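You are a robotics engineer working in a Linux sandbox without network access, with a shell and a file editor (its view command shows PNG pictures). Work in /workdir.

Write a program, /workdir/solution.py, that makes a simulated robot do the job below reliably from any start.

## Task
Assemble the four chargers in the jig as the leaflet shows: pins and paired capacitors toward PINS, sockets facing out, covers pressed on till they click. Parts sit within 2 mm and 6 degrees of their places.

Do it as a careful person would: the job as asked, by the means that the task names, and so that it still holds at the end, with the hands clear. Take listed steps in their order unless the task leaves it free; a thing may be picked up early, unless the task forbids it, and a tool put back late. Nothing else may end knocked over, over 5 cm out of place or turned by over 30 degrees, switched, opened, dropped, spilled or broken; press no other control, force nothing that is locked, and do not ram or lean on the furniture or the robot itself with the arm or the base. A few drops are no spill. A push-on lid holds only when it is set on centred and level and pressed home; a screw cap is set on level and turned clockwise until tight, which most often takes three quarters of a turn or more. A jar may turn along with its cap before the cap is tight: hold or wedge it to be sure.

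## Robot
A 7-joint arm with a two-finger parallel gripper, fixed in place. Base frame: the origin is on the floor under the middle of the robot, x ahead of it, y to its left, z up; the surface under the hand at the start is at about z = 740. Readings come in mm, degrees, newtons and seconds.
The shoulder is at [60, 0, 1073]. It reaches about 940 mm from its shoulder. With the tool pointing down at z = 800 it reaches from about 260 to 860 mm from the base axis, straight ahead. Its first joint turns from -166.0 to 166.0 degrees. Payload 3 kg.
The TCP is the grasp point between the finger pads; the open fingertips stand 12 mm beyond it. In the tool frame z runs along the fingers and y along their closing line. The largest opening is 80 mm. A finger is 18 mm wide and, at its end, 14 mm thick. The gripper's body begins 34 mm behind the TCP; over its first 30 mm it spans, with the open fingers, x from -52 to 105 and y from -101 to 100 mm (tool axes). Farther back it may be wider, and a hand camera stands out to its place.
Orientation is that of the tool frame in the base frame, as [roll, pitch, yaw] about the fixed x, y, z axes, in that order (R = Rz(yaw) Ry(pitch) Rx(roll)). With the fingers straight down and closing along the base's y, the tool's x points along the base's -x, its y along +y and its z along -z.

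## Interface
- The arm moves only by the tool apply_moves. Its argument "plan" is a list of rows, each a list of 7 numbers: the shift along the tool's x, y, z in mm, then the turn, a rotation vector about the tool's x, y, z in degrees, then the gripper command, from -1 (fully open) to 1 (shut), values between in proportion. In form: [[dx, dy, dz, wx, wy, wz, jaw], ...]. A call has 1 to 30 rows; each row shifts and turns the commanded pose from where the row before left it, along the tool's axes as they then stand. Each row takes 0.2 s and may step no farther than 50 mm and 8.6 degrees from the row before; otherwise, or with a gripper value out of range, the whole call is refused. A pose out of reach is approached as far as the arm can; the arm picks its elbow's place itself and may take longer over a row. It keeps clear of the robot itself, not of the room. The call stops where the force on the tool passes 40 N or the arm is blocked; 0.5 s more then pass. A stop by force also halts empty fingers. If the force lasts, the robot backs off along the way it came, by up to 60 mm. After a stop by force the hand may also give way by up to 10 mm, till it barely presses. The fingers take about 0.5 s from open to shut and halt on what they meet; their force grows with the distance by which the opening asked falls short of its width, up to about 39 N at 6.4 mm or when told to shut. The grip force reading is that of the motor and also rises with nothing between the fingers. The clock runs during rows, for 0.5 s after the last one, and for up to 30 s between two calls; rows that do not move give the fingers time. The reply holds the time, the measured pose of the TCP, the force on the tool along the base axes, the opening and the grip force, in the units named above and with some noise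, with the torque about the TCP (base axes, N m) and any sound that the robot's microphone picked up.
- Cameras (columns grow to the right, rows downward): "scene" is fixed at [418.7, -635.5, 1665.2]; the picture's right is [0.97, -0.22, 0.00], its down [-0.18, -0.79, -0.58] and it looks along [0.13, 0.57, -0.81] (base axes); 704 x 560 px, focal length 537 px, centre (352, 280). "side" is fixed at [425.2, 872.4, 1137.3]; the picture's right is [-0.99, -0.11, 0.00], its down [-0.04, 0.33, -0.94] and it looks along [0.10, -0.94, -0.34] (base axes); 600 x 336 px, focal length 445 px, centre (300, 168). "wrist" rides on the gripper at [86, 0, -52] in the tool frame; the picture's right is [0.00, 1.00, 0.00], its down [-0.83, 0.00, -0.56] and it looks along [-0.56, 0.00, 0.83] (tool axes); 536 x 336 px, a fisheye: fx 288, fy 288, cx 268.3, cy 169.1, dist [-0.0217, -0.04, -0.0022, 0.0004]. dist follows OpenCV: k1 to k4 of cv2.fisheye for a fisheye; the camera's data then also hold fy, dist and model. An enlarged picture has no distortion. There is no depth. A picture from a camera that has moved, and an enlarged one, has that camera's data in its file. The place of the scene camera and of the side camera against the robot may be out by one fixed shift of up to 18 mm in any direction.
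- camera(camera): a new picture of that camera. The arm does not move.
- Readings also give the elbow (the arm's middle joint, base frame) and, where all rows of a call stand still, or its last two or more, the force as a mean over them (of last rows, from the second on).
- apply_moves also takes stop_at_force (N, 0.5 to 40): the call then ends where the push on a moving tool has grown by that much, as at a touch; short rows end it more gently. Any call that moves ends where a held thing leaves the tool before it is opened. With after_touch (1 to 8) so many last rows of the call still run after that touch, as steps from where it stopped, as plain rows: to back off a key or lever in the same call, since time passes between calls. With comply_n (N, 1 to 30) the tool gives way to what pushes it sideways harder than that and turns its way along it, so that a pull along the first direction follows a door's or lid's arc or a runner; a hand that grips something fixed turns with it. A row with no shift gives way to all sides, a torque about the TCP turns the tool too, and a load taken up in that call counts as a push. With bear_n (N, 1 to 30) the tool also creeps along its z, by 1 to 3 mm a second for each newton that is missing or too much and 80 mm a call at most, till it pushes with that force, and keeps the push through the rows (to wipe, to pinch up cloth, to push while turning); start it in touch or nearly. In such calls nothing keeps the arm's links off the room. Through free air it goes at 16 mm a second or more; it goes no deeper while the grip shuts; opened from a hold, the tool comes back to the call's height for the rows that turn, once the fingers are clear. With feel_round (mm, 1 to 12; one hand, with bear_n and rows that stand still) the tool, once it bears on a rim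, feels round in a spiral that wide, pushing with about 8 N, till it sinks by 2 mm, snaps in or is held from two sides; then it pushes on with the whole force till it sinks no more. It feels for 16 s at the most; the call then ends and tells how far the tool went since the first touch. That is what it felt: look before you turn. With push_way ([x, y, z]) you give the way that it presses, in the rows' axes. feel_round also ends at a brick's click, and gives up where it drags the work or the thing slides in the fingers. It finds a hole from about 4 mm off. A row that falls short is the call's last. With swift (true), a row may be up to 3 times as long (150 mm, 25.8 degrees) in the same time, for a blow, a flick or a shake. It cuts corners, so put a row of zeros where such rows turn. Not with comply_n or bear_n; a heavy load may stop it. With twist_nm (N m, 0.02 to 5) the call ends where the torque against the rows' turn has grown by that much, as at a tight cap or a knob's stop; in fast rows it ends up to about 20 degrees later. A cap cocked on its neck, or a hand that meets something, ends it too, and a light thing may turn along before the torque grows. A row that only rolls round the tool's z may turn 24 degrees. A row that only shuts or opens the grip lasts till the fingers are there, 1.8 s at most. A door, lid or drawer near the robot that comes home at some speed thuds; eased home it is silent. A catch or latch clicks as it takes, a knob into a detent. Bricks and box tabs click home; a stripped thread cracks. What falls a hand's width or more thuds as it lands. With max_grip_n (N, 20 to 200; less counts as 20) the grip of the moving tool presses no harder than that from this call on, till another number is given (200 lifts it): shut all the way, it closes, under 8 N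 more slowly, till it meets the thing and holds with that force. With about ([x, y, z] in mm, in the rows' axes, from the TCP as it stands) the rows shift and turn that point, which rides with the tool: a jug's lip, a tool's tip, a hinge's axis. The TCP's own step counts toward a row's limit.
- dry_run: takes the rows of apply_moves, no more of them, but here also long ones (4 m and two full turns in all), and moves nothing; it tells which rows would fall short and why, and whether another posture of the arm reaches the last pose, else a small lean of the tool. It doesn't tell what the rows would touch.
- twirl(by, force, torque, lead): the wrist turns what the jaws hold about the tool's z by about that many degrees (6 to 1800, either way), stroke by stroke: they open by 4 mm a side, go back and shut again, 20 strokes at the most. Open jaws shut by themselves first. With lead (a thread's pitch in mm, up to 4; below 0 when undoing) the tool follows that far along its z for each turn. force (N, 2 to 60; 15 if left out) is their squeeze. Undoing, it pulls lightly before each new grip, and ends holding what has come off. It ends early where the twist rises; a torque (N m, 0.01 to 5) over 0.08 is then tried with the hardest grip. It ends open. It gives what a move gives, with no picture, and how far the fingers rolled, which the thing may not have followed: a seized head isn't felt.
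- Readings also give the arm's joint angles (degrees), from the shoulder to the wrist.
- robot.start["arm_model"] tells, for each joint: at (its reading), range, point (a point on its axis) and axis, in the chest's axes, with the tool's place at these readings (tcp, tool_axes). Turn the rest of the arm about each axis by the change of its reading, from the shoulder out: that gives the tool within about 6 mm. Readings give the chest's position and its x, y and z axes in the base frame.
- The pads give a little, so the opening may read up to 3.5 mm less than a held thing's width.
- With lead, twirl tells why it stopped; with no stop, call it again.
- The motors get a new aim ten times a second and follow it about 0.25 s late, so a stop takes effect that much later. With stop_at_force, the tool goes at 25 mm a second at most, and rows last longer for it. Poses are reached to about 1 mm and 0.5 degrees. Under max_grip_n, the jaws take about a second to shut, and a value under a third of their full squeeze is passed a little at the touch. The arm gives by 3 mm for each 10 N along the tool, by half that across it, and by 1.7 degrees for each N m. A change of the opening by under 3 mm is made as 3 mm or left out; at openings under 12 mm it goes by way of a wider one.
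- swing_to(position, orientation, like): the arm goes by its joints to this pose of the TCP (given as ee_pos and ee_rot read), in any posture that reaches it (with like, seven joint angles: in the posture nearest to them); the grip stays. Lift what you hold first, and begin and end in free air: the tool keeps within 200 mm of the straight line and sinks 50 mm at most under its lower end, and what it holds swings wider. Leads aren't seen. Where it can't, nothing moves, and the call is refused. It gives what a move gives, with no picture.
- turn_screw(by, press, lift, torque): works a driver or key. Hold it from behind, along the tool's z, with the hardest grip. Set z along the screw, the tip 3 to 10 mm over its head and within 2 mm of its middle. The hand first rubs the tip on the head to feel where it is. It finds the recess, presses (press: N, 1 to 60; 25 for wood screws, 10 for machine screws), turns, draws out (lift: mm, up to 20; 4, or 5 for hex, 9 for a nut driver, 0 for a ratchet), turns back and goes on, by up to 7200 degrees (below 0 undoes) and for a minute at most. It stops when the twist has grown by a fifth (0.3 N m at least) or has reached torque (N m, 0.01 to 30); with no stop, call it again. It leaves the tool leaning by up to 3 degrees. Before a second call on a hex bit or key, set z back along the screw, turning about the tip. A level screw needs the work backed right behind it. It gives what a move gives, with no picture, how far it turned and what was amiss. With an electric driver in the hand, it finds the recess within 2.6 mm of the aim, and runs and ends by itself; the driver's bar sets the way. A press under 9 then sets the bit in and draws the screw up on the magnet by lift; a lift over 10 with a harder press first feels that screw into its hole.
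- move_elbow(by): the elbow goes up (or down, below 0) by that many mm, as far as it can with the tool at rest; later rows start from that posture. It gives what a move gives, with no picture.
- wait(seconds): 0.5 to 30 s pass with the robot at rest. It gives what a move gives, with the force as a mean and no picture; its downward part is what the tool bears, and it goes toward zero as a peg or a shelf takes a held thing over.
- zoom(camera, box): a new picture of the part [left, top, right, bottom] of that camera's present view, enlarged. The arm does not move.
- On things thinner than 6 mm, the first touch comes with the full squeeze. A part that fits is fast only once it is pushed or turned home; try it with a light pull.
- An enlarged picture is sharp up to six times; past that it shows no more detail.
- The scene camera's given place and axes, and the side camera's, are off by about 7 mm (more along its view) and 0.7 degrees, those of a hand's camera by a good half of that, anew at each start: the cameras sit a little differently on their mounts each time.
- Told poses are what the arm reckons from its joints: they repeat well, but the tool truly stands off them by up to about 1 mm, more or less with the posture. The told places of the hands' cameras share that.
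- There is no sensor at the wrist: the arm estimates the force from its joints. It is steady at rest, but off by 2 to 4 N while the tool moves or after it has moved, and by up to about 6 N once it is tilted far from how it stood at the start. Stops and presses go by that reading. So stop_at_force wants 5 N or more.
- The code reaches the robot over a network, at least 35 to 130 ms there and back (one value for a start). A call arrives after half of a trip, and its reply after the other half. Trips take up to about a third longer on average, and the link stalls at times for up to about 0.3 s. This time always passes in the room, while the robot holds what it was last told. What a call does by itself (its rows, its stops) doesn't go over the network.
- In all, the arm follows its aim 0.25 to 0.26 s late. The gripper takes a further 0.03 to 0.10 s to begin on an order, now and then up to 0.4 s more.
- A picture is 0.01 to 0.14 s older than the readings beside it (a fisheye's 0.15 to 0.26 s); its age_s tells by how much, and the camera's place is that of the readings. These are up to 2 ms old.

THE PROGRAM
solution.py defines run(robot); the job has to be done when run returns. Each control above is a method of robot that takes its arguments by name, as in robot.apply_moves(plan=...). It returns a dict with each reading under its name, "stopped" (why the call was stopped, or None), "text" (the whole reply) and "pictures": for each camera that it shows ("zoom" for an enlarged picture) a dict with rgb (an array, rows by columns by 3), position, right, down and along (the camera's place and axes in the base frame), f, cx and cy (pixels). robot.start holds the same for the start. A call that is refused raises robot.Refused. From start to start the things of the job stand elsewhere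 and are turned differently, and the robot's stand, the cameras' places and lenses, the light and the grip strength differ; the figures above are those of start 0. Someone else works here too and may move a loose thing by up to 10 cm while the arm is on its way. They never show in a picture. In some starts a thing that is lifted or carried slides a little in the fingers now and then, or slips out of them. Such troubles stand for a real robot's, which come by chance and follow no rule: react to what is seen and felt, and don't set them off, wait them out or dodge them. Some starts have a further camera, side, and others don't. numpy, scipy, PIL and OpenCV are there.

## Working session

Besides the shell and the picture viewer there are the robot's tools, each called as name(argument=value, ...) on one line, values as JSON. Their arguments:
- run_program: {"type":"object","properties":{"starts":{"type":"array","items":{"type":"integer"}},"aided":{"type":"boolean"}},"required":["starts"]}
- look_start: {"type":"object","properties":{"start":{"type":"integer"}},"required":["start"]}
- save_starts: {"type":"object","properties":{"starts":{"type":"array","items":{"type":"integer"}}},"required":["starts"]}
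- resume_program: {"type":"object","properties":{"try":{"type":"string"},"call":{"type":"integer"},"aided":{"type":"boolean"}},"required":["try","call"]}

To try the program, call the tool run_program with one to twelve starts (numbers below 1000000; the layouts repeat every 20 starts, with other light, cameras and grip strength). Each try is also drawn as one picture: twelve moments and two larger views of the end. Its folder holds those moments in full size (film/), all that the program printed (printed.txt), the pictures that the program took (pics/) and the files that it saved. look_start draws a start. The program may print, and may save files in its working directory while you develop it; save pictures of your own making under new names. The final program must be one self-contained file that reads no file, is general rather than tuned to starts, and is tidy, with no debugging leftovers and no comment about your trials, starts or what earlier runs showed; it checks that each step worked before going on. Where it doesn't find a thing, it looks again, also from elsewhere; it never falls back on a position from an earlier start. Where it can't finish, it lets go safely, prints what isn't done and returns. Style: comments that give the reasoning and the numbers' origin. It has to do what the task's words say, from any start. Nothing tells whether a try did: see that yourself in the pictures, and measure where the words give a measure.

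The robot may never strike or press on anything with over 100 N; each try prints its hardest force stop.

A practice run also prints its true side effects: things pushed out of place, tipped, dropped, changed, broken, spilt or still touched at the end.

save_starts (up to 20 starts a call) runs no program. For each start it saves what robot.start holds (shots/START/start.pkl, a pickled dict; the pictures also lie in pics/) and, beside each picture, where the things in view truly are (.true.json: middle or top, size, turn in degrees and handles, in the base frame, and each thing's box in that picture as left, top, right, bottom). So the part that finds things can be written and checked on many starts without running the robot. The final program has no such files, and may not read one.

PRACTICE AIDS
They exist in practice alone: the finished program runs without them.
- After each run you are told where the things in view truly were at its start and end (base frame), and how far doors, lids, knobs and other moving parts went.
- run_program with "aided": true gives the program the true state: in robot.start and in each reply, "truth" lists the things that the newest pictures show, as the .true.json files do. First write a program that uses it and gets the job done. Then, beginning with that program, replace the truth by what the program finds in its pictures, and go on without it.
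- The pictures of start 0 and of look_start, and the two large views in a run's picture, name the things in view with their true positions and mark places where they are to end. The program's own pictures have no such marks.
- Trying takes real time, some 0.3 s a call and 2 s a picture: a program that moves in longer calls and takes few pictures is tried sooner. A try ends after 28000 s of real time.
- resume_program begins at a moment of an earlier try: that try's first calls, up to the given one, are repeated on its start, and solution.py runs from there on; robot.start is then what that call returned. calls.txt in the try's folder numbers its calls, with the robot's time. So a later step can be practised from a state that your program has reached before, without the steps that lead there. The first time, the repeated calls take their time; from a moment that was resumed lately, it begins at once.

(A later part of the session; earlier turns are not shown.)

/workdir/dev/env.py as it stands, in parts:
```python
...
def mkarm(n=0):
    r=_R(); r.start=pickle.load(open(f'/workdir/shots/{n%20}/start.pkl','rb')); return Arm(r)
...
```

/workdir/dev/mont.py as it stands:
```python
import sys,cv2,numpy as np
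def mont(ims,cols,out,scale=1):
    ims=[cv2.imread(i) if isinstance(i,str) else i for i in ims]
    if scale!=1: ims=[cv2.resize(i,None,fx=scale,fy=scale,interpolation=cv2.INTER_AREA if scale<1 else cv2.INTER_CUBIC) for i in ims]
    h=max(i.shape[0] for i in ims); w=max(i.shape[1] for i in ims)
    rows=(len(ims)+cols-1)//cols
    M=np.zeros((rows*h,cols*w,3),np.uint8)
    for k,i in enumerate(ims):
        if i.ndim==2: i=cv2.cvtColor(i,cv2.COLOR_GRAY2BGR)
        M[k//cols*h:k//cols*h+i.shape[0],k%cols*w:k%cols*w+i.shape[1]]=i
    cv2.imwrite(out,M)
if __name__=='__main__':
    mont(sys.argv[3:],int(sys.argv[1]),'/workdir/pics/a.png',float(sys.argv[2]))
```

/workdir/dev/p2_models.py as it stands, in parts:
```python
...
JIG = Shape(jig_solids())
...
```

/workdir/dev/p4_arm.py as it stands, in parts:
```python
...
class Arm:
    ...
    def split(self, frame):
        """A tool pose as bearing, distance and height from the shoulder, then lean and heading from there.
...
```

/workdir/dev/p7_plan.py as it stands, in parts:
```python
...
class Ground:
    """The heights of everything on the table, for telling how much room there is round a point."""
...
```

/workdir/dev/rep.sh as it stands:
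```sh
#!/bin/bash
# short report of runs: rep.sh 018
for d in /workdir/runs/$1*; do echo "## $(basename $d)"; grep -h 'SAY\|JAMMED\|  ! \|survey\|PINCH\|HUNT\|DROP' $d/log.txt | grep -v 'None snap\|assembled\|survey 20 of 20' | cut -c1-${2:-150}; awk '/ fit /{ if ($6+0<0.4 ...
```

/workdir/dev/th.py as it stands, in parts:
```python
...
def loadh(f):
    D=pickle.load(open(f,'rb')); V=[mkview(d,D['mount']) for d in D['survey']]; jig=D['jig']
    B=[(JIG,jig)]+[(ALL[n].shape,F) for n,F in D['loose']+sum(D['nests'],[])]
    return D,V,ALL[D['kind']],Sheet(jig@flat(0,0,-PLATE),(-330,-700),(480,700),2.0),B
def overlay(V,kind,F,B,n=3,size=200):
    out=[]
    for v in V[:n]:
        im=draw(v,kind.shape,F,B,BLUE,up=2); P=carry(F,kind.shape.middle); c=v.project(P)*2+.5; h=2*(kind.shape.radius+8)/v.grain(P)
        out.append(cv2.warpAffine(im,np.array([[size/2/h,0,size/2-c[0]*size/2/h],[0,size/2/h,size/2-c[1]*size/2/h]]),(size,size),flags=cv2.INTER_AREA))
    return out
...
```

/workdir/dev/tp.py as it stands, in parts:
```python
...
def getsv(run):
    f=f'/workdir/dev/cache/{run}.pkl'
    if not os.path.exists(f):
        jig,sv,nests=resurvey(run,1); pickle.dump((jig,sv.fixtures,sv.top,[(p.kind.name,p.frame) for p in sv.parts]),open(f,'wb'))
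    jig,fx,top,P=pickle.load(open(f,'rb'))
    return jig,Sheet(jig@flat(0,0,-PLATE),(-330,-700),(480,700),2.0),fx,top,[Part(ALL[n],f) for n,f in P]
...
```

run_program(starts=[101,102,103,106,107,108])

```text
start 101: the program ran to its end; ended at 1078 s after 594 calls; force stops 0; side effects: none; picture: runs/025_start101/film.png
truly, at the start (base frame, mm): white lower shell middle [425.0, 17.0, 747.0], turned -54.0 degrees; charger board middle [475.0, 288.0, 749.0], turned -55.0 degrees; flat pin block middle [785.0, -44.0, 749.0], turned 86.0 degrees; white socket block middle [728.0, -67.0, 749.0], turned 15.0 degrees; white lower shell middle [653.0, 370.0, 747.0], turned 134.0 degrees; charger board middle [608.0, -462.0, 749.0], turned -86.0 degrees; flat pin block middle [479.0, -357.0, 749.0], turned -19.0 degrees; white socket block middle [710.0, -303.0, 749.0], turned 59.0 degrees; black lower shell middle [557.0, 170.0, 747.0], turned -175.0 degrees; charger board middle [691.0, 276.0, 749.0], turned -92.0 degrees; round pin block middle [828.0, 151.0, 749.0], turned 53.0 degrees; black socket block middle [770.0, 260.0, 749.0], turned -110.0 degrees; black lower shell middle [692.0, 153.0, 747.0], turned -94.0 degrees; charger board middle [466.0, -431.0, 749.0], turned 102.0 degrees; round pin block middle [743.0, -176.0, 749.0], turned -30.0 degrees; black socket block middle [733.0, 58.0, 749.0], turned -8.0 degrees
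truly, at the end (base frame, mm): white lower shell middle [600.0, -84.0, 757.0], turned -90.0 degrees; charger board middle [600.0, -228.0, 761.0], turned -90.0 degrees; flat pin block middle [654.0, -12.0, 762.0], turned -90.0 degrees; white socket block middle [555.0, -85.0, 762.0], turned 90.0 degrees; white lower shell middle [600.0, -12.0, 757.0], turned 90.0 degrees; charger board middle [601.0, -85.0, 761.0], turned -90.0 degrees; flat pin block middle [654.0, -85.0, 762.0], turned -90.0 degrees; white socket block middle [555.0, -12.0, 762.0], turned 90.0 degrees; black lower shell middle [600.0, -228.0, 757.0], turned 90.0 degrees; charger board middle [600.0, -12.0, 761.0], turned -90.0 degrees; round pin block middle [664.0, -227.0, 762.0], turned -90.0 degrees; black socket block middle [555.0, -228.0, 762.0], turned 90.0 degrees; black lower shell middle [600.0, -156.0, 757.0], turned -90.0 degrees; charger board middle [600.0, -155.0, 761.0], turned -90.0 degrees; round pin block middle [664.0, -156.0, 762.0], turned -90.0 degrees; black socket block middle [555.0, -156.0, 762.0], turned 90.0 degrees
Nest 1: the flat pin block does not sit in its place.
Nest 2: the arm was stopped: stopped in row 10: the held thing left the tool; the commanded pose is now the measured one.
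Nest 1: assembled.
Nest 2: assembled.
Nest 3: assembled.
Nest 4: assembled.

start 102: the program ran to its end; ended at 946 s after 563 calls; force stops 0; side effects: none; picture: runs/025_start102/film.png
truly, at the start (base frame, mm): white lower shell middle [621.0, 83.0, 747.0], turned -89.0 degrees; charger board middle [666.0, 249.0, 749.0], turned 95.0 degrees; flat pin block middle [832.0, 36.0, 749.0], turned 97.0 degrees; white socket block middle [757.0, -91.0, 749.0], turned -60.0 degrees; white lower shell middle [486.0, 194.0, 747.0], turned -176.0 degrees; charger board middle [387.0, -462.0, 749.0], turned 74.0 degrees; flat pin block middle [740.0, -200.0, 749.0], turned 31.0 degrees; white socket block middle [478.0, -82.0, 749.0], turned -58.0 degrees; black lower shell middle [676.0, 348.0, 747.0], turned 129.0 degrees; charger board middle [674.0, 159.0, 749.0], turned 102.0 degrees; round pin block middle [483.0, -157.0, 749.0], turned -32.0 degrees; black socket block middle [505.0, -254.0, 749.0], turned -131.0 degrees; black lower shell middle [760.0, 109.0, 747.0], turned 179.0 degrees; charger board middle [750.0, -487.0, 749.0], turned -103.0 degrees; round pin block middle [817.0, -160.0, 749.0], turned 26.0 degrees; black socket block middle [772.0, -9.0, 749.0], turned -35.0 degrees
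truly, at the end (base frame, mm): white lower shell middle [600.0, -84.0, 757.0], turned -90.0 degrees; charger board middle [600.0, -12.0, 761.0], turned -90.0 degrees; flat pin block middle [654.0, -83.0, 762.0], turned -90.0 degrees; white socket block middle [555.0, -12.0, 762.0], turned 90.0 degrees; white lower shell middle [600.0, -12.0, 757.0], turned 90.0 degrees; charger board middle [600.0, -157.0, 761.0], turned -90.0 degrees; flat pin block middle [654.0, -12.0, 762.0], turned -90.0 degrees; white socket block middle [555.0, -83.0, 762.0], turned 90.0 degrees; black lower shell middle [600.0, -156.0, 757.0], turned 90.0 degrees; charger board middle [600.0, -83.0, 761.0], turned -90.0 degrees; round pin block middle [664.0, -156.0, 762.0], turned -90.0 degrees; black socket block middle [555.0, -229.0, 762.0], turned 90.0 degrees; black lower shell middle [600.0, -228.0, 757.0], turned 90.0 degrees; charger board middle [601.0, -229.0, 761.0], turned -90.0 degrees; round pin block middle [665.0, -228.0, 762.0], turned -90.0 degrees; black socket block middle [555.0, -156.0, 762.0], turned 90.0 degrees
Nest 1: the white shell is not where it was.
Nest 1: assembled.
Nest 2: assembled.
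Nest 3: assembled.
Nest 4: assembled.

start 103: the program ran to its end; ended at 1045 s after 618 calls; force stops 0; side effects: none; picture: runs/025_start103/film.png
truly, at the start (base frame, mm): white lower shell middle [451.0, 182.0, 747.0], turned 95.0 degrees; charger board middle [477.0, 455.0, 749.0], turned -62.0 degrees; flat pin block middle [845.0, -252.0, 749.0], turned 53.0 degrees; white socket block middle [806.0, 174.0, 749.0], turned -66.0 degrees; white lower shell middle [416.0, 313.0, 747.0], turned 91.0 degrees; charger board middle [595.0, -326.0, 749.0], turned 87.0 degrees; flat pin block middle [815.0, -84.0, 749.0], turned -139.0 degrees; white socket block middle [484.0, 97.0, 749.0], turned 175.0 degrees; black lower shell middle [613.0, 300.0, 747.0], turned -20.0 degrees; charger board middle [696.0, 490.0, 749.0], turned 109.0 degrees; round pin block middle [770.0, 92.0, 749.0], turned -89.0 degrees; black socket block middle [754.0, 191.0, 749.0], turned -172.0 degrees; black lower shell middle [744.0, 279.0, 747.0], turned 79.0 degrees; charger board middle [589.0, -259.0, 749.0], turned 73.0 degrees; round pin block middle [787.0, 15.0, 749.0], turned 39.0 degrees; black socket block middle [718.0, 14.0, 749.0], turned -65.0 degrees
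truly, at the end (base frame, mm): white lower shell middle [600.0, 138.0, 757.0], turned -90.0 degrees; charger board middle [601.0, 65.0, 761.0], turned -90.0 degrees; flat pin block middle [654.0, 66.0, 762.0], turned -90.0 degrees; white socket block middle [555.0, 139.0, 762.0], turned 89.0 degrees; white lower shell middle [600.0, 66.0, 757.0], turned 90.0 degrees; charger board middle [600.0, 138.0, 761.0], turned -90.0 degrees; flat pin block middle [654.0, 138.0, 762.0], turned -90.0 degrees; white socket block middle [555.0, 65.0, 762.0], turned 90.0 degrees; black lower shell middle [601.0, -78.0, 757.0], turned -90.0 degrees; charger board middle [600.0, -78.0, 761.0], turned -90.0 degrees; round pin block middle [665.0, -6.0, 762.0], turned -90.0 degrees; black socket block middle [555.0, -78.0, 762.0], turned 90.0 degrees; black lower shell middle [600.0, -6.0, 757.0], turned 90.0 degrees; charger board middle [600.0, -5.0, 761.0], turned -90.0 degrees; round pin block middle [665.0, -78.0, 762.0], turned -90.0 degrees; black socket block middle [555.0, -6.0, 762.0], turned 90.0 degrees
Nest 1: the arm was stopped: stopped in row 8: the held thing left the tool; the commanded pose is now the measured one.
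Nest 1: the arm was stopped: stopped in row 1: the held thing left the tool; the commanded pose is now the measured one.
Nest 1: the flat pin block is not where it was.
Nest 1: assembled.
Nest 2: assembled.
Nest 3: assembled.
Nest 4: assembled.

start 106: the program ran to its end; ended at 899 s after 572 calls; force stops 0; side effects: none; picture: runs/025_start106/film.png
truly, at the start (base frame, mm): white lower shell middle [509.0, 148.0, 747.0], turned 141.0 degrees; charger board middle [592.0, 350.0, 749.0], turned 4.0 degrees; flat pin block middle [635.0, 124.0, 749.0], turned -114.0 degrees; white socket block middle [824.0, 42.0, 749.0], turned -87.0 degrees; white lower shell middle [440.0, 260.0, 747.0], turned -78.0 degrees; charger board middle [701.0, -440.0, 749.0], turned 38.0 degrees; flat pin block middle [827.0, -145.0, 749.0], turned 91.0 degrees; white socket block middle [736.0, 33.0, 749.0], turned 64.0 degrees; black lower shell middle [740.0, 131.0, 747.0], turned -122.0 degrees; charger board middle [720.0, 264.0, 749.0], turned 164.0 degrees; round pin block middle [741.0, 394.0, 749.0], turned 44.0 degrees; black socket block middle [502.0, 65.0, 749.0], turned -8.0 degrees; black lower shell middle [577.0, 249.0, 747.0], turned -95.0 degrees; charger board middle [823.0, -255.0, 749.0], turned 16.0 degrees; round pin block middle [768.0, -139.0, 749.0], turned -19.0 degrees; black socket block middle [480.0, -116.0, 749.0], turned -13.0 degrees
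truly, at the end (base frame, mm): white lower shell middle [600.0, -34.0, 757.0], turned 90.0 degrees; charger board middle [601.0, 37.0, 761.0], turned -90.0 degrees; flat pin block middle [654.0, 37.0, 762.0], turned -90.0 degrees; white socket block middle [555.0, 38.0, 762.0], turned 90.0 degrees; white lower shell middle [600.0, 38.0, 757.0], turned 90.0 degrees; charger board middle [599.0, -33.0, 761.0], turned -90.0 degrees; flat pin block middle [654.0, -34.0, 762.0], turned -90.0 degrees; white socket block middle [554.0, -33.0, 762.0], turned 90.0 degrees; black lower shell middle [600.0, -106.0, 757.0], turned -90.0 degrees; charger board middle [600.0, -106.0, 761.0], turned -90.0 degrees; round pin block middle [664.0, -177.0, 762.0], turned -90.0 degrees; black socket block middle [554.0, -178.0, 762.0], turned 90.0 degrees; black lower shell middle [600.0, -178.0, 757.0], turned -90.0 degrees; charger board middle [600.0, -178.0, 761.0], turned -90.0 degrees; round pin block middle [665.0, -106.0, 762.0], turned -90.0 degrees; black socket block middle [555.0, -106.0, 762.0], turned 90.0 degrees
Nest 4: the arm was stopped: stopped in row 6: the held thing left the tool; the commanded pose is now the measured one.
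Nest 1: assembled.
Nest 2: assembled.
Nest 3: assembled.
Nest 4: assembled.

start 107: the program ran to its end; ended at 914 s after 575 calls; force stops 1, the hardest at 40 N; side effects: none; picture: runs/025_start107/film.png
truly, at the start (base frame, mm): white lower shell middle [277.0, 433.0, 747.0], turned 176.0 degrees; charger board middle [145.0, 493.0, 749.0], turned 90.0 degrees; flat pin block middle [544.0, 650.0, 749.0], turned -53.0 degrees; white socket block middle [365.0, 551.0, 749.0], turned 55.0 degrees; white lower shell middle [308.0, 669.0, 747.0], turned -27.0 degrees; charger board middle [712.0, 91.0, 749.0], turned 118.0 degrees; flat pin block middle [530.0, 554.0, 749.0], turned 128.0 degrees; white socket block middle [366.0, 384.0, 749.0], turned -179.0 degrees; black lower shell middle [636.0, 530.0, 747.0], turned 41.0 degrees; charger board middle [455.0, 681.0, 749.0], turned 154.0 degrees; round pin block middle [579.0, 600.0, 749.0], turned -46.0 degrees; black socket block middle [539.0, 718.0, 749.0], turned -59.0 degrees; black lower shell middle [142.0, 718.0, 747.0], turned 156.0 degrees; charger board middle [857.0, 209.0, 749.0], turned -49.0 degrees; round pin block middle [691.0, 430.0, 749.0], turned -4.0 degrees; black socket block middle [798.0, 264.0, 749.0], turned -21.0 degrees
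truly, at the end (base frame, mm): white lower shell middle [484.0, 436.0, 757.0], turned 135.0 degrees; charger board middle [535.0, 386.0, 761.0], turned -45.0 degrees; flat pin block middle [522.0, 474.0, 762.0], turned -45.0 degrees; white socket block middle [401.0, 455.0, 762.0], turned 135.0 degrees; white lower shell middle [433.0, 487.0, 757.0], turned 135.0 degrees; charger board middle [432.0, 487.0, 761.0], turned -45.0 degrees; flat pin block middle [470.0, 525.0, 762.0], turned -45.0 degrees; white socket block middle [451.0, 404.0, 762.0], turned 135.0 degrees; black lower shell middle [586.0, 334.0, 757.0], turned -45.0 degrees; charger board middle [483.0, 436.0, 761.0], turned -45.0 degrees; round pin block middle [580.0, 430.0, 762.0], turned -45.0 degrees; black socket block middle [554.0, 301.0, 762.0], turned 135.0 degrees; black lower shell middle [535.0, 385.0, 757.0], turned 135.0 degrees; charger board middle [586.0, 334.0, 761.0], turned -45.0 degrees; round pin block middle [632.0, 379.0, 762.0], turned -45.0 degrees; black socket block middle [503.0, 352.0, 762.0], turned 135.0 degrees
Nest 4: the black socket block is not where it was.
Nest 1: assembled.
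Nest 2: assembled.
Nest 3: assembled.
Nest 4: assembled.

start 108: the program ran to its end; ended at 1238 s after 690 calls; force stops 0; side effects: none; picture: runs/025_start108/film.png
truly, at the start (base frame, mm): white lower shell middle [481.0, 34.0, 747.0], turned 155.0 degrees; charger board middle [586.0, 328.0, 749.0], turned -50.0 degrees; flat pin block middle [818.0, -146.0, 749.0], turned -82.0 degrees; white socket block middle [717.0, -99.0, 749.0], turned 69.0 degrees; white lower shell middle [614.0, 147.0, 747.0], turned 30.0 degrees; charger board middle [454.0, -480.0, 749.0], turned -93.0 degrees; flat pin block middle [800.0, -25.0, 749.0], turned -30.0 degrees; white socket block middle [797.0, -225.0, 749.0], turned 59.0 degrees; black lower shell middle [726.0, 76.0, 747.0], turned -4.0 degrees; charger board middle [727.0, 208.0, 749.0], turned -13.0 degrees; round pin block middle [870.0, 168.0, 749.0], turned 56.0 degrees; black socket block middle [822.0, 70.0, 749.0], turned -105.0 degrees; black lower shell middle [722.0, 365.0, 747.0], turned -95.0 degrees; charger board middle [673.0, -505.0, 749.0], turned 101.0 degrees; round pin block middle [739.0, -168.0, 749.0], turned 88.0 degrees; black socket block middle [824.0, -327.0, 749.0], turned 22.0 degrees
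truly, at the end (base frame, mm): white lower shell middle [600.0, -84.0, 757.0], turned 90.0 degrees; charger board middle [600.0, -83.0, 761.0], turned -90.0 degrees; flat pin block middle [654.0, -83.0, 762.0], turned -90.0 degrees; white socket block middle [555.0, -12.0, 762.0], turned 90.0 degrees; white lower shell middle [600.0, -12.0, 757.0], turned -90.0 degrees; charger board middle [600.0, -12.0, 761.0], turned -90.0 degrees; flat pin block middle [654.0, -12.0, 762.0], turned -90.0 degrees; white socket block middle [555.0, -83.0, 762.0], turned 90.0 degrees; black lower shell middle [600.0, -228.0, 757.0], turned -90.0 degrees; charger board middle [601.0, -156.0, 761.0], turned -90.0 degrees; round pin block middle [664.0, -228.0, 762.0], turned -90.0 degrees; black socket block middle [555.0, -156.0, 762.0], turned 90.0 degrees; black lower shell middle [600.0, -156.0, 757.0], turned -90.0 degrees; charger board middle [600.0, -228.0, 761.0], turned -90.0 degrees; round pin block middle [664.0, -156.0, 762.0], turned -90.0 degrees; black socket block middle [555.0, -227.0, 762.0], turned 90.0 degrees
Nest 3: the arm was stopped: stopped in row 5: the held thing left the tool; the commanded pose is now the measured one.
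Nest 3: the arm was stopped: stopped in row 3: the held thing left the tool; the commanded pose is now the measured one.
Nest 4: the arm was stopped: stopped in row 4: the held thing left the tool; the commanded pose is now the measured one.
Nest 4: the fingers missed the round pin block.
Nest 4: the arm was stopped: stopped in row 6: the held thing left the tool; the commanded pose is now the measured one.
Nest 3: the black socket block is not where it was.
Nest 2: the arm was stopped: stopped in row 4: the held thing left the tool; the commanded pose is now the measured one.
Nest 1: assembled.
Nest 2: assembled.
Nest 3: assembled.
Nest 4: assembled.
```

```bash
cd /workdir/dev; ./rep.sh 025 130; cat > ends.py <<'E'
import sys,glob,cv2,numpy as np
from mont import mont
ims=[]
for d in sorted(glob.glob('/workdir/runs/%s*'%sys.argv[1])):
    im=cv2.imread(sorted(glob.glob(d+'/film/*'))[-1]); h,w=im.shape[:2]
    im=cv2.resize(im,(500,int(500*h/w)),interpolation=cv2.INTER_AREA); cv2.putText(im,d.split('_')[-1],(5,20),0,.6,(0,255,255),2); ims.append(im)
mont(ims,3,'/workdir/pics/a.png')
E
python3 ends.py 025; grep -c snap /workdir/runs/025*/log.txt
```

```text
## 025_start101
[264 393] SAY Nest 1: the flat pin block does not sit in its place.
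[275 418] HUNT 1 flat pin block 5 views ('off', array([ 1., -1., 12.]), 'up', array([0.02, 0.01, 1.  ])) 0.80 47s
[286 474]   ! stopped in row 10: the held thing left the tool; t   0.0 [ 641. -100.  814.]
[286 476] SAY Nest 2: the arm was stopped: stopped in row 10: the held thing left the tool; the commanded pose is now the measured
[298 506] HUNT 2 flat pin block 5 views ('off', array([ 8., 13., 17.]), 'up', array([ 0.  ,  0.71, -0.7 ])) 0.66 58s
[300 546]  PINCH [ 646. -117.  768.] price 42 at [9. 0. 4.] line 0 pitch 0 roll 0 w 40
[313 598]  PINCH [444.  12. 755.] price 28 at [16. -0. 16.] line -0 pitch -24 roll 0 w 34
[321 643]   ! stopped in row 8: the force on the tool changed by   32.6 [621. 102. 764.]
[371 730]  PINCH [827. 149. 752.] price 20 at [18.  4. 15.] line 67 pitch -12 roll 0 w 56
[379 748]   ! stopped in row 8: the force on the tool changed by   55.1 [700. 153. 756.]
   done: 4
## 025_start102
[59 99] SAY Nest 1: the white shell is not where it was.
[70 126] HUNT 1 white shell 5 views ('off', array([53., 63., -3.]), 'up', array([0., 0., 1.])) 0.85 35s
[235 419]  PINCH [ 751. -486.  751.] price 26 at [-35.  16.  23.] line -60 pitch -12 roll 0 w 10
[243 451]   ! stopped in row 8: the force on the tool changed by   8.2 [ 395. -526.  764.]
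[341 605]  PINCH [ 818. -160.  749.] price 16 at [ 9. -1. 22.] line 90 pitch -12 roll 0 w 31
[349 620]   ! stopped in row 8: the force on the tool changed by   29.6 [711. 121. 762.]
[59 99]    fit 2 inspect 0.03 | -1.0 -5.3 -0.0 0.0 -0.0 -0.8
   done: 4
## 025_start103
[70 117]   ! stopped in row 8: the held thing left the tool; th thud  0.0 [483. 177. 847.]
[70 119] SAY Nest 1: the arm was stopped: stopped in row 8: the held thing left the tool; the commanded pose is now the measured o
[82 147] HUNT 1 white shell 5 views ('off', array([20., -8.,  2.]), 'up', array([-0.1 , -0.21,  0.97])) 0.82 14s
[83 181]  PINCH [476. 171. 752.] price 19 at [-2. -1. 18.] line 0 pitch -12 roll -6 w 47
[90 190]   ! stopped in row 1: the held thing left the tool; th   0.0 [477. 170. 795.]
[90 191] SAY Nest 1: the arm was stopped: stopped in row 1: the held thing left the tool; the commanded pose is now the measured o
[102 219] HUNT 2 white shell 5 views ('off', array([2., 2., 2.]), 'up', array([-0.09,  0.  ,  1.  ])) 0.86 13s
[291 511] SAY Nest 1: the flat pin block is not where it was.
[300 532] HUNT 3 flat pin block 4 views ('off', array([ 27., -45.,  -1.]), 'up', array([-0.01, -0.01,  1.  ])) 0.82 32s
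[325 603]  PINCH [ 845. -252.  750.] price 27 at [24.  1. 19.] line 7 pitch -12 roll 0 w 15
[486 855]   ! stopped in row 8: the force on the tool changed by   33.3 [ 575. -271.  764.]
[553 952]  JAMMED [0.2 0.5 4.4]
[291 511]    fit 58 inspect 0.03 | 2.7 0.2 0.1 0.0 0.0 -0.5
   done: 4
## 025_start106
[223 342]  PINCH [ 823. -256.  749.] price 17 at [-2.  3. 23.] line 82 pitch -12 roll 0 w 69
[231 364]   ! stopped in row 8: the force on the tool changed by   67.5 [ 460. -470.  763.]
[295 465]   ! stopped in row 8: the force on the tool changed by   33.0 [630. 154. 764.]
[345 544]  PINCH [742. 394. 749.] price 16 at [-2.  0. 26.] line 0 pitch -12 roll 0 w 34
[352 554]   ! stopped in row 6: the held thing left the tool; th   0.0 [705. 297. 799.]
[352 556] SAY Nest 4: the arm was stopped: stopped in row 6: the held thing left the tool; the commanded pose is now the measured 
[361 574] HUNT 1 round pin block 4 views ('off', array([-20.,   6.,  -1.]), 'up', array([-0.01,  0.01,  1.  ])) 0.76 15s
   done: 4
## 025_start107
[225 349]  PINCH [857. 209. 750.] price 21 at [-33.  15.  21.] line -75 pitch -6 roll 0 w 9
[256 400]   ! stopped in row 1: the force on the tool passed its   25.3 [584. 325. 776.]
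[422 634]  PINCH [539. 718. 749.] price 23 at [ 3.  2. 17.] line 30 pitch 30 roll 0 w 36
[430 652]   ! stopped in row 8: the force on the tool changed by   12.2 [350. 576. 757.]
[434 661] SAY Nest 4: the black socket block is not where it was.
[445 688] HUNT 1 black socket block 5 views ('off', array([16.,  1., -1.]), 'up', array([-0.  ,  0.01,  1.  ])) 0.84 15s
[539 854]  PINCH [809. 392. 747.] price 16 at [-5. -0. 19.] line 0 pitch 24 roll 0 w 46
[434 661]    fit 116 inspect 0.04 | -3.6 3.8 -0.1 0.0 0.0 -0.6
   done: 4
## 025_start108
[112 163]   ! stopped in row 5: the held thing left the tool; th   0.0 [733. 276. 804.]
[112 165] SAY Nest 3: the arm was stopped: stopped in row 5: the held thing left the tool; the commanded pose is now the measured 
[121 184] HUNT 1 black shell 4 views ('off', array([ 1., 16., -3.]), 'up', array([-0., -0.,  1.])) 0.77 12s
[129 210]   ! stopped in row 3: the held thing left the tool; th   0.0 [730. 322. 804.]
[129 211] SAY Nest 3: the arm was stopped: stopped in row 3: the held thing left the tool; the commanded pose is now the measured 
[138 230] HUNT 2 black shell 4 views ('off', array([ 0.,  1., -3.]), 'up', array([-0.,  0.,  1.])) 0.77 10s
[271 430]  JAMMED [ 0.3 -0.  11.4]
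[360 577]  PINCH [870. 169. 750.] price 53 at [19. -2. 20.] line -68 pitch -18 roll -6 w 57
[367 603]   ! stopped in row 4: the held thing left the tool; th   41.8 [778. 151. 794.]
[367 605] SAY Nest 4: the arm was stopped: stopped in row 4: the held thing left the tool; the commanded pose is now the measured 
[381 636] HUNT 3 round pin block 4 views ('off', array([121., -41.,  -1.]), 'up', array([ 0., -0.,  1.])) 0.68 78s
[383 676]  PINCH [822. 116. 750.] price 14 at [-2.  0. 26.] line 0 pitch 12 roll 0 w 34
[387 681] SAY Nest 4: the fingers missed the round pin block.
[396 701] HUNT 4 round pin block 4 views ('off', array([-16.,  72.,  -1.]), 'up', array([-0.  , -0.01,  1.  ])) 0.67 68s
[397 737]  PINCH [806. 188. 750.] price 19 at [ 18. -11.  16.] line -83 pitch -12 roll 0 w 50
[404 746]   ! stopped in row 6: the held thing left the tool; th   0.0 [739. 162. 789.]
[404 747] SAY Nest 4: the arm was stopped: stopped in row 6: the held thing left the tool; the commanded pose is now the measured 
[413 769] HUNT 5 round pin block 4 views ('off', array([ -9., -12.,  -1.]), 'up', array([ 0.01, -0.01,  1.  ])) 0.70 14s
[414 792]  PINCH [765. 169. 750.] price 15 at [ 9. -2. 23.] line -90 pitch 0 roll 0 w 31
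[496 907] SAY Nest 3: the black socket block is not where it was.
[505 928] HUNT 6 black socket block 4 views ('off', array([  3., -15.,  -0.]), 'up', array([-0.01,  0.01,  1.  ])) 0.75 6s
[531 981]  PINCH [ 823. -325.  750.] price 18 at [-4. -2. 15.] line 30 pitch 18 roll 0 w 36
[597 1083]   ! stopped in row 4: the held thing left the tool; th   0.0 [ 443. -124.  796.]
[597 1084] SAY Nest 2: the arm was stopped: stopped in row 4: the held thing left the tool; the commanded pose is now the measured
[608 1109] HUNT 7 white cover 5 views ('off', array([-1.,  0., -3.]), 'up', array([0., 0., 1.])) 0.87 14s
[671 1213]  JAMMED [-0.   0.3  8.9]
[496 907]    fit 113 inspect 0.18 | -6.9 2.0 0.3 -0.0 -0.0 -0.3
   done: 4
/workdir/runs/025_start101/log.txt:4
/workdir/runs/025_start102/log.txt:4
/workdir/runs/025_start103/log.txt:4
/workdir/runs/025_start106/log.txt:4
/workdir/runs/025_start107/log.txt:4
/workdir/runs/025_start108/log.txt:4
```

View /workdir/pics/a.png

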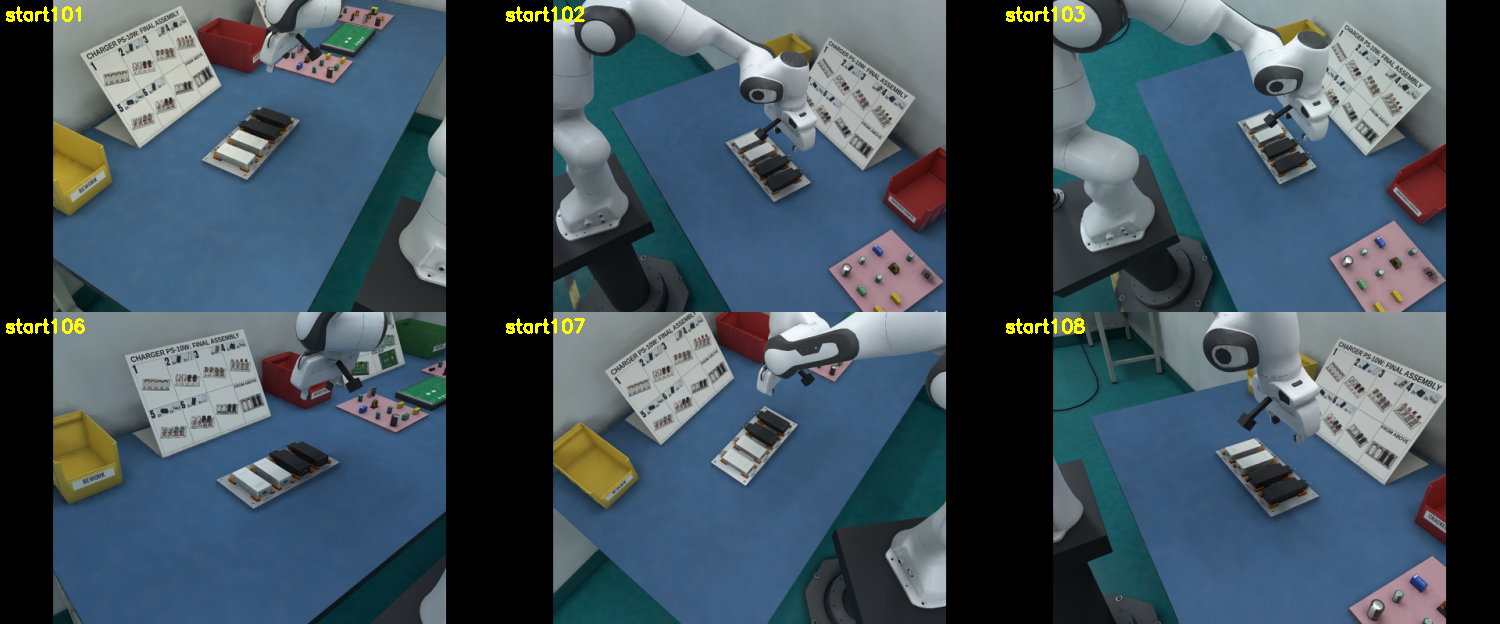

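```bash
cd /workdir/runs; show(){ awk -v a=$2 -v b=$3 '{c=substr($1,2)+0; if(c>=a&&c<=b)print}' $1/log.txt | cut -c1-150; echo; }; show 025_start101 250 264; show 025_start107 240 262; show 025_start103 540 565; show 025_start108 262 285;  show 025_start108 660 680
```

```text
[251 378]    fit 59 line_up_hold 0.81 | -1.6 -0.5 -0.1 -0.2 0.8 0.3
[251 378]    fit 60 line_up_jig 0.76 | 0.5 -0.7 0.2 0.0 0.0 -0.1
[251 378]    fit 61 line_up 0.89 | 0.4 -0.0 0.0 -0.0 -0.0 0.0
[253 380]    fit 62 line_up_hold 0.78 | 0.1 0.4 0.1 -0.0 0.0 0.1
[253 380]    fit 63 line_up_jig 0.81 | 0.5 -0.4 0.3 0.0 -0.0 -0.1
[253 380]    fit 64 line_up 0.86 | 0.0 -0.0 -0.1 0.0 0.0 0.0
[257 384]    steered [ 0.3   0.03 -0.07] [-0.28 -0.12  0.34]
[258 386]     mv lower z 787.2 err [0.1 0.1 0.3] 0.4 F [1.0, -1.1, 0.0] 32.8
[259 387]     mv lower z 784.7 err [0.3 0.2 0.3] 0.4 F [1.5, -0.4, -0.1] 32.8
[260 389]     mv lower z 777.9 err [ 0.4 -0.3  1.6] 0.3 F [1.2, -1.0, 4.0] 32.8
[260 389]  lowered [ 0.2 -0.3  0. ]
[264 393]    fit 65 release 0.66 | 1.6 -1.1 0.3 0.0 -0.1 -0.2
[264 393] SAY Nest 1: the flat pin block does not sit in its place.

[242 384]   picked w 17.3
[245 389]    fit 52 line_up_hold 0.62 | -0.4 -0.2 0.4 -0.1 -0.1 0.1
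[245 389]    fit 53 line_up_jig 0.93 | 0.3 -0.1 0.0 -0.0 0.0 0.0
[245 389]    fit 54 line_up 0.79 | -0.1 -0.2 -0.0 -0.0 -0.0 -0.1
[247 391]    fit 55 line_up_hold 0.61 | 0.0 -0.3 -0.1 0.0 -0.0 -0.0
[247 391]    fit 56 line_up_jig 0.90 | 0.3 -0.2 -0.0 -0.0 0.0 0.0
[247 391]    fit 57 line_up 0.78 | -0.0 -0.0 -0.1 -0.0 -0.0 0.0
[251 395]    steered [ 0.27  0.49 -0.49] [-0.31  0.09 -0.03]
[252 396]     mv lower z 783.9 err [ 0.1 -0.1  0.5] 0.1 F [-0.4, -0.9, 0.7] 17.3
[253 397]     mv lower z 781.0 err [ 0.2 -0.2  0.1] 0.1 F [-1.6, 0.3, 0.3] 17.3
[254 399]     mv lower z 775.9 err [0.3 0.1 1.5] 0.2 F [-1.7, -0.6, 6.6] 17.3
[254 399]  lowered [ 0.2 -0.1  0. ]
[256 400]   ! stopped in row 1: the force on the tool passed its   25.3 [584. 325. 776.]
[258 403]    fit 58 release 0.66 | 0.6 -0.4 0.2 -0.2 -0.1 0.2
[258 403] ==  flat pin block 1
[260 407]    fit 59 inspect 0.84 | 0.4 0.2 -0.0 0.0 -0.0 -1.2
[260 407]  grip [531. 554. 750.] price 1 at [ 0.  0. 24.] line 0 pitch -0 roll -0 w 34
[262 409]    steered [ 0.51 -0.04 -0.11] [-0.06  0.08  0.11]

[541 935]   picked w 45.5
[544 941]    fit 135 line_up_hold 0.70 | -0.3 0.1 -0.2 0.0 -0.4 -0.0
[544 941]    fit 136 line_up_jig 0.79 | -0.1 -0.0 0.2 -0.0 -0.0 -0.0
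[544 941]    fit 137 line_up 0.81 | -0.0 -0.4 -0.0 0.0 -0.0 0.2
[546 943]    fit 138 line_up_hold 0.71 | 0.9 -0.4 -0.3 -0.0 0.3 -0.0
[546 943]    fit 139 line_up_jig 0.80 | 0.0 -0.1 0.1 -0.0 -0.0 0.0
[546 943]    fit 140 line_up 0.73 | -0.0 -0.0 -0.0 -0.0 -0.0 0.0
[550 948]    steered [-0.16 -0.43 -0.26] [-0.03 -0.22  0.04]
[551 949]     mv lower z 788.1 err [0.1 0.5 0.2] 0.3 F [-1.1, 0.1, -0.2] 45.5
[552 950]     mv lower z 786.8 err [0.3 0.4 1.4] 0.2 F [-1.5, 0.1, 2.4] 45.5
[553 952]     mv lower z 783.4 err [0.5 0.1 2.8] 0.6 F [-3.2, 1.2, 6.7] 45.5
[553 952]  JAMMED [0.2 0.5 4.4]
[556 956]    fit 141 line_up_hold 0.67 | 0.5 0.1 0.5 -0.1 -3.1 0.0
[556 956]    fit 142 line_up_jig 0.77 | 0.0 -0.1 0.1 -0.0 -0.0 0.0
[556 956]    fit 143 line_up 0.78 | -0.0 0.2 0.0 -0.0 -0.0 -0.0
[558 958]    fit 144 line_up_hold 0.66 | -0.3 0.2 -0.2 -0.0 0.0 -0.0
[558 958]    fit 145 line_up_jig 0.81 | -0.0 -0.0 0.1 -0.0 0.0 0.0
[558 958]    fit 146 line_up 0.69 | 0.1 -0.0 0.0 0.0 -0.0 -0.0
[562 963]    steered [0.56 0.5  0.32] [ 0.25 -0.15  0.14]
[563 964]     mv lower z 787.4 err [-0.3  0.2  0. ] 0.3 F [0.3, 0.9, 0.2] 45.2
[564 965]     mv lower z 784.8 err [-0.4  0.5 -0.1] 0.3 F [-0.4, -0.7, 0.6] 45.2
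[565 967]     mv lower z 780.6 err [0.3 0.3 0.6] 0.3 F [-0.6, -0.3, 2.0] 45.2
[565 967]  lowered [-0.2  0.   2. ]

[264 423]    fit 51 line_up_hold 0.58 | -0.9 -0.0 -0.0 -0.1 -0.2 0.5
[264 423]    fit 52 line_up_jig 0.87 | 0.7 0.1 0.1 -0.0 -0.0 0.0
[264 423]    fit 53 line_up 0.74 | -0.4 0.2 -0.1 -0.0 0.0 -0.1
[266 425]    fit 54 line_up_hold 0.59 | 0.4 0.3 0.6 -0.2 -0.1 0.1
[266 425]    fit 55 line_up_jig 0.89 | -0.0 0.2 0.1 -0.0 -0.0 0.0
[266 425]    fit 56 line_up 0.78 | 0.3 0.0 -0.3 -0.0 0.0 0.1
[270 429]    steered [ 0.05 -0.13  0.97] [ 0.09 -0.24 -0.08]
[271 430]     mv lower z 789.5 err [ 0.3 -0.2  3.9] 0.3 F [-0.4, 1.8, 8.7] 17.5
[271 430]  JAMMED [ 0.3 -0.  11.4]
[274 434]    fit 57 line_up_hold 0.58 | -0.3 -0.2 -0.2 -0.3 0.9 -0.1
[274 434]    fit 58 line_up_jig 0.87 | 0.7 0.2 0.3 -0.0 -0.0 0.0
[274 434]    fit 59 line_up 0.79 | -0.9 0.1 0.0 0.0 -0.0 -0.1
[276 436]    fit 60 line_up_hold 0.61 | 0.1 -0.3 0.2 -0.3 -0.2 0.1
[276 436]    fit 61 line_up_jig 0.88 | 0.1 0.1 0.3 -0.0 -0.0 -0.0
[276 436]    fit 62 line_up 0.79 | 0.4 -0.1 -0.1 -0.0 -0.0 0.1
[280 441]    steered [0.73 0.2  0.35] [ 0.03  0.07 -0.02]
[281 442]     mv lower z 786.3 err [1.1 0.3 0.7] 0.2 F [3.4, 3.9, 2.0] 17.5
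[282 443]     mv lower z 783.4 err [1.  0.1 0.3] 0.3 F [2.6, 2.8, 1.2] 17.5
[283 445]     mv lower z 778.8 err [1.1 0.2 2.1] 0.3 F [2.0, 2.5, 4.0] 17.5
[283 445]  lowered [ 0.6 -0.   0.8]

[660 1200]   picked w 45.2
[663 1205]    fit 152 line_up_hold 0.82 | -0.3 0.3 0.3 0.0 0.2 -0.1
[663 1205]    fit 153 line_up_jig 0.90 | -0.4 0.2 -0.0 -0.0 -0.0 -0.0
[663 1205]    fit 154 line_up 0.79 | 0.7 -0.8 0.0 0.0 0.0 0.1
[665 1207]    fit 155 line_up_hold 0.75 | 0.4 -0.8 1.0 -0.4 -1.2 -0.8
[665 1207]    fit 156 line_up_jig 0.92 | -0.4 -0.1 0.2 -0.0 -0.0 -0.1
[665 1207]    fit 157 line_up 0.78 | 0.1 -0.2 -0.1 0.0 -0.0 -0.0
[669 1211]    steered [ 0.37  0.01 -0.38] [-0.05  0.25 -0.27]
[670 1212]     mv lower z 788.8 err [0.4 0.3 0.6] 0.1 F [0.1, 1.6, 0.4] 45.2
[671 1213]     mv lower z 787.7 err [0.5 0.3 2. ] 0.4 F [-0.6, 2.1, 3.6] 45.2
[671 1213]  JAMMED [-0.   0.3  8.9]
[674 1217]    fit 158 line_up_hold 0.81 | -0.6 0.8 -1.4 0.2 0.8 0.7
[674 1217]    fit 159 line_up_jig 0.90 | -0.6 0.1 -0.1 -0.0 -0.0 -0.0
[674 1217]    fit 160 line_up 0.81 | 0.1 0.1 -0.0 -0.0 -0.0 -0.1
[676 1218]    fit 161 line_up_hold 0.78 | 0.1 -0.0 0.5 0.1 0.1 0.2
[676 1218]    fit 162 line_up_jig 0.92 | -0.6 0.2 0.1 -0.0 -0.0 -0.1
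[676 1218]    fit 163 line_up 0.72 | -0.0 -0.0 -0.1 0.0 -0.0 0.0
[680 1223]    steered [ 0.31 -0.09 -0.21] [ 0.05  0.32 -0.23]
```

```bash
cd /workdir/runs; show(){ awk -v a=$2 -v b=$3 '{c=substr($1,2)+0; if(c>=a&&c<=b)print}' $1/log.txt | cut -c1-150; echo; }; show 025_start108 356 420 | grep -v steered; cd ../dev; cat > hv.py <<'E'
from th import *
ims=[]
for a in sys.argv[1:]:
    run,n=a.split(':'); D,V,kind,sheet,B=loadh(glob.glob(f'/workdir/runs/{run}*/hunt{n}.pkl')[0])
    F=D['found']
    if F is None: ims+=[cv2.resize(v.rgb[...,::-1],(200,200)) for v in V[:3]]; continue
    ims+=[cv2.resize(V[0].rgb[...,::-1],(200,200),interpolation=cv2.INTER_AREA)]+overlay(V,kind,F,B,2)
mont(ims,6,'/workdir/pics/a.png')
E
python3 hv.py 025_start108:3 025_start108:4 025_start108:6 025_start101:2 025_start103:1 025_start107:1
```

```text
[357 545]    fit 87 release 0.62 | 0.1 -0.1 0.3 -0.0 0.4 0.0
[357 545] ==  round pin block 4
[360 577]    fit 88 inspect 0.62 | -0.1 0.8 -0.5 0.0 0.0 0.0
[360 577]  PINCH [870. 169. 750.] price 53 at [19. -2. 20.] line -68 pitch -18 roll -6 w 57
[365 601]   picked w 55.9
[367 603]   ! stopped in row 4: the held thing left the tool; th   41.8 [778. 151. 794.]
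[367 605] SAY Nest 4: the arm was stopped: stopped in row 4: the held thing left the tool; the commanded pose is now the measured one.
[370 612]     mv set_down z 760.2 err [ 0.3 -0.  -0.2] 0.2 F [0.4, 0.4, -0.2] 0.0
[372 614]  SET DOWN 718.5 152.9 740.8 0.0 0.0 167.3 pitch -16 roll -5
[381 636] HUNT 3 round pin block 4 views ('off', array([121., -41.,  -1.]), 'up', array([ 0., -0.,  1.])) 0.68 78s
[383 676]  PINCH [822. 116. 750.] price 14 at [-2.  0. 26.] line 0 pitch 12 roll 0 w 34
[387 681] SAY Nest 4: the fingers missed the round pin block.
[396 701] HUNT 4 round pin block 4 views ('off', array([-16.,  72.,  -1.]), 'up', array([-0.  , -0.01,  1.  ])) 0.67 68s
[397 737]  PINCH [806. 188. 750.] price 19 at [ 18. -11.  16.] line -83 pitch -12 roll 0 w 50
[402 743]   picked w 49.4
[404 746]   ! stopped in row 6: the held thing left the tool; th   0.0 [739. 162. 789.]
[404 747] SAY Nest 4: the arm was stopped: stopped in row 6: the held thing left the tool; the commanded pose is now the measured one.
[413 769] HUNT 5 round pin block 4 views ('off', array([ -9., -12.,  -1.]), 'up', array([ 0.01, -0.01,  1.  ])) 0.70 14s
[414 792]  PINCH [765. 169. 750.] price 15 at [ 9. -2. 23.] line -90 pitch 0 roll 0 w 31
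[419 798]   picked w 30.0
```

View /workdir/pics/a.png

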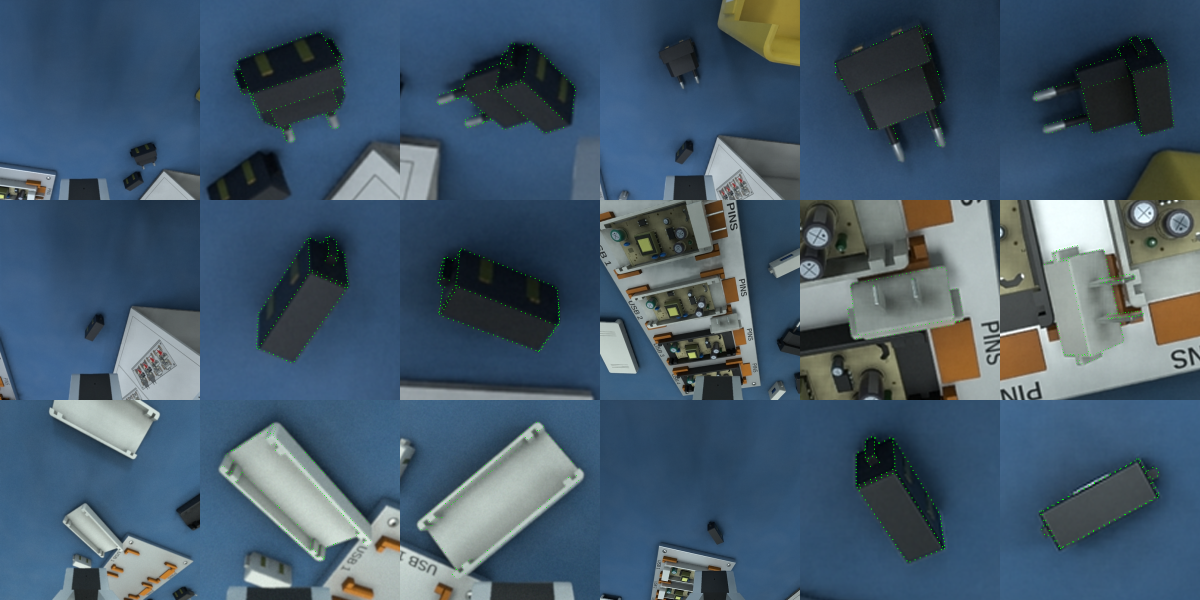

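```bash
cd /workdir/dev; awk '{c=substr($1,2)+0; if(c>=56&&c<=72)print}' ../runs/025_start103/log.txt | cut -c1-150; cat > t12.py <<'E'
from tp import *
arm=mkarm(3); jig,sheet,fx,top,parts=getsv('025_start103')
im=cv2.applyColorMap(np.clip(fx*2,0,255).astype(np.uint8),cv2.COLORMAP_JET)
G=Ground(sheet,[(JIG,jig)]+[q.body for q in parts],fx)
im=cv2.applyColorMap(np.clip(G.heights*2,0,255).astype(np.uint8),cv2.COLORMAP_JET)
cv2.imwrite('/workdir/pics/a.png',np.rot90(im)[:,::-1])
E
python3 t12.py
```

```text
[61 87] survey 20 of 20 []
[61 87] ==  white shell 1
[63 108]    fit 2 inspect 0.85 | 0.2 -0.6 0.6 0.0 -0.0 0.0
[63 108]  grip [452. 182. 747.] price 2 at [ 2. -0. 17.] line 0 pitch -12 roll 0 w 46
[65 110]    steered [-0.2   0.35 -0.16] [-0.1  -0.01  0.1 ]
[68 114]   picked w 45.2
[70 117]   ! stopped in row 8: the held thing left the tool; th thud  0.0 [483. 177. 847.]
[70 119] SAY Nest 1: the arm was stopped: stopped in row 8: the held thing left the tool; the commanded pose is now the measured one.
```

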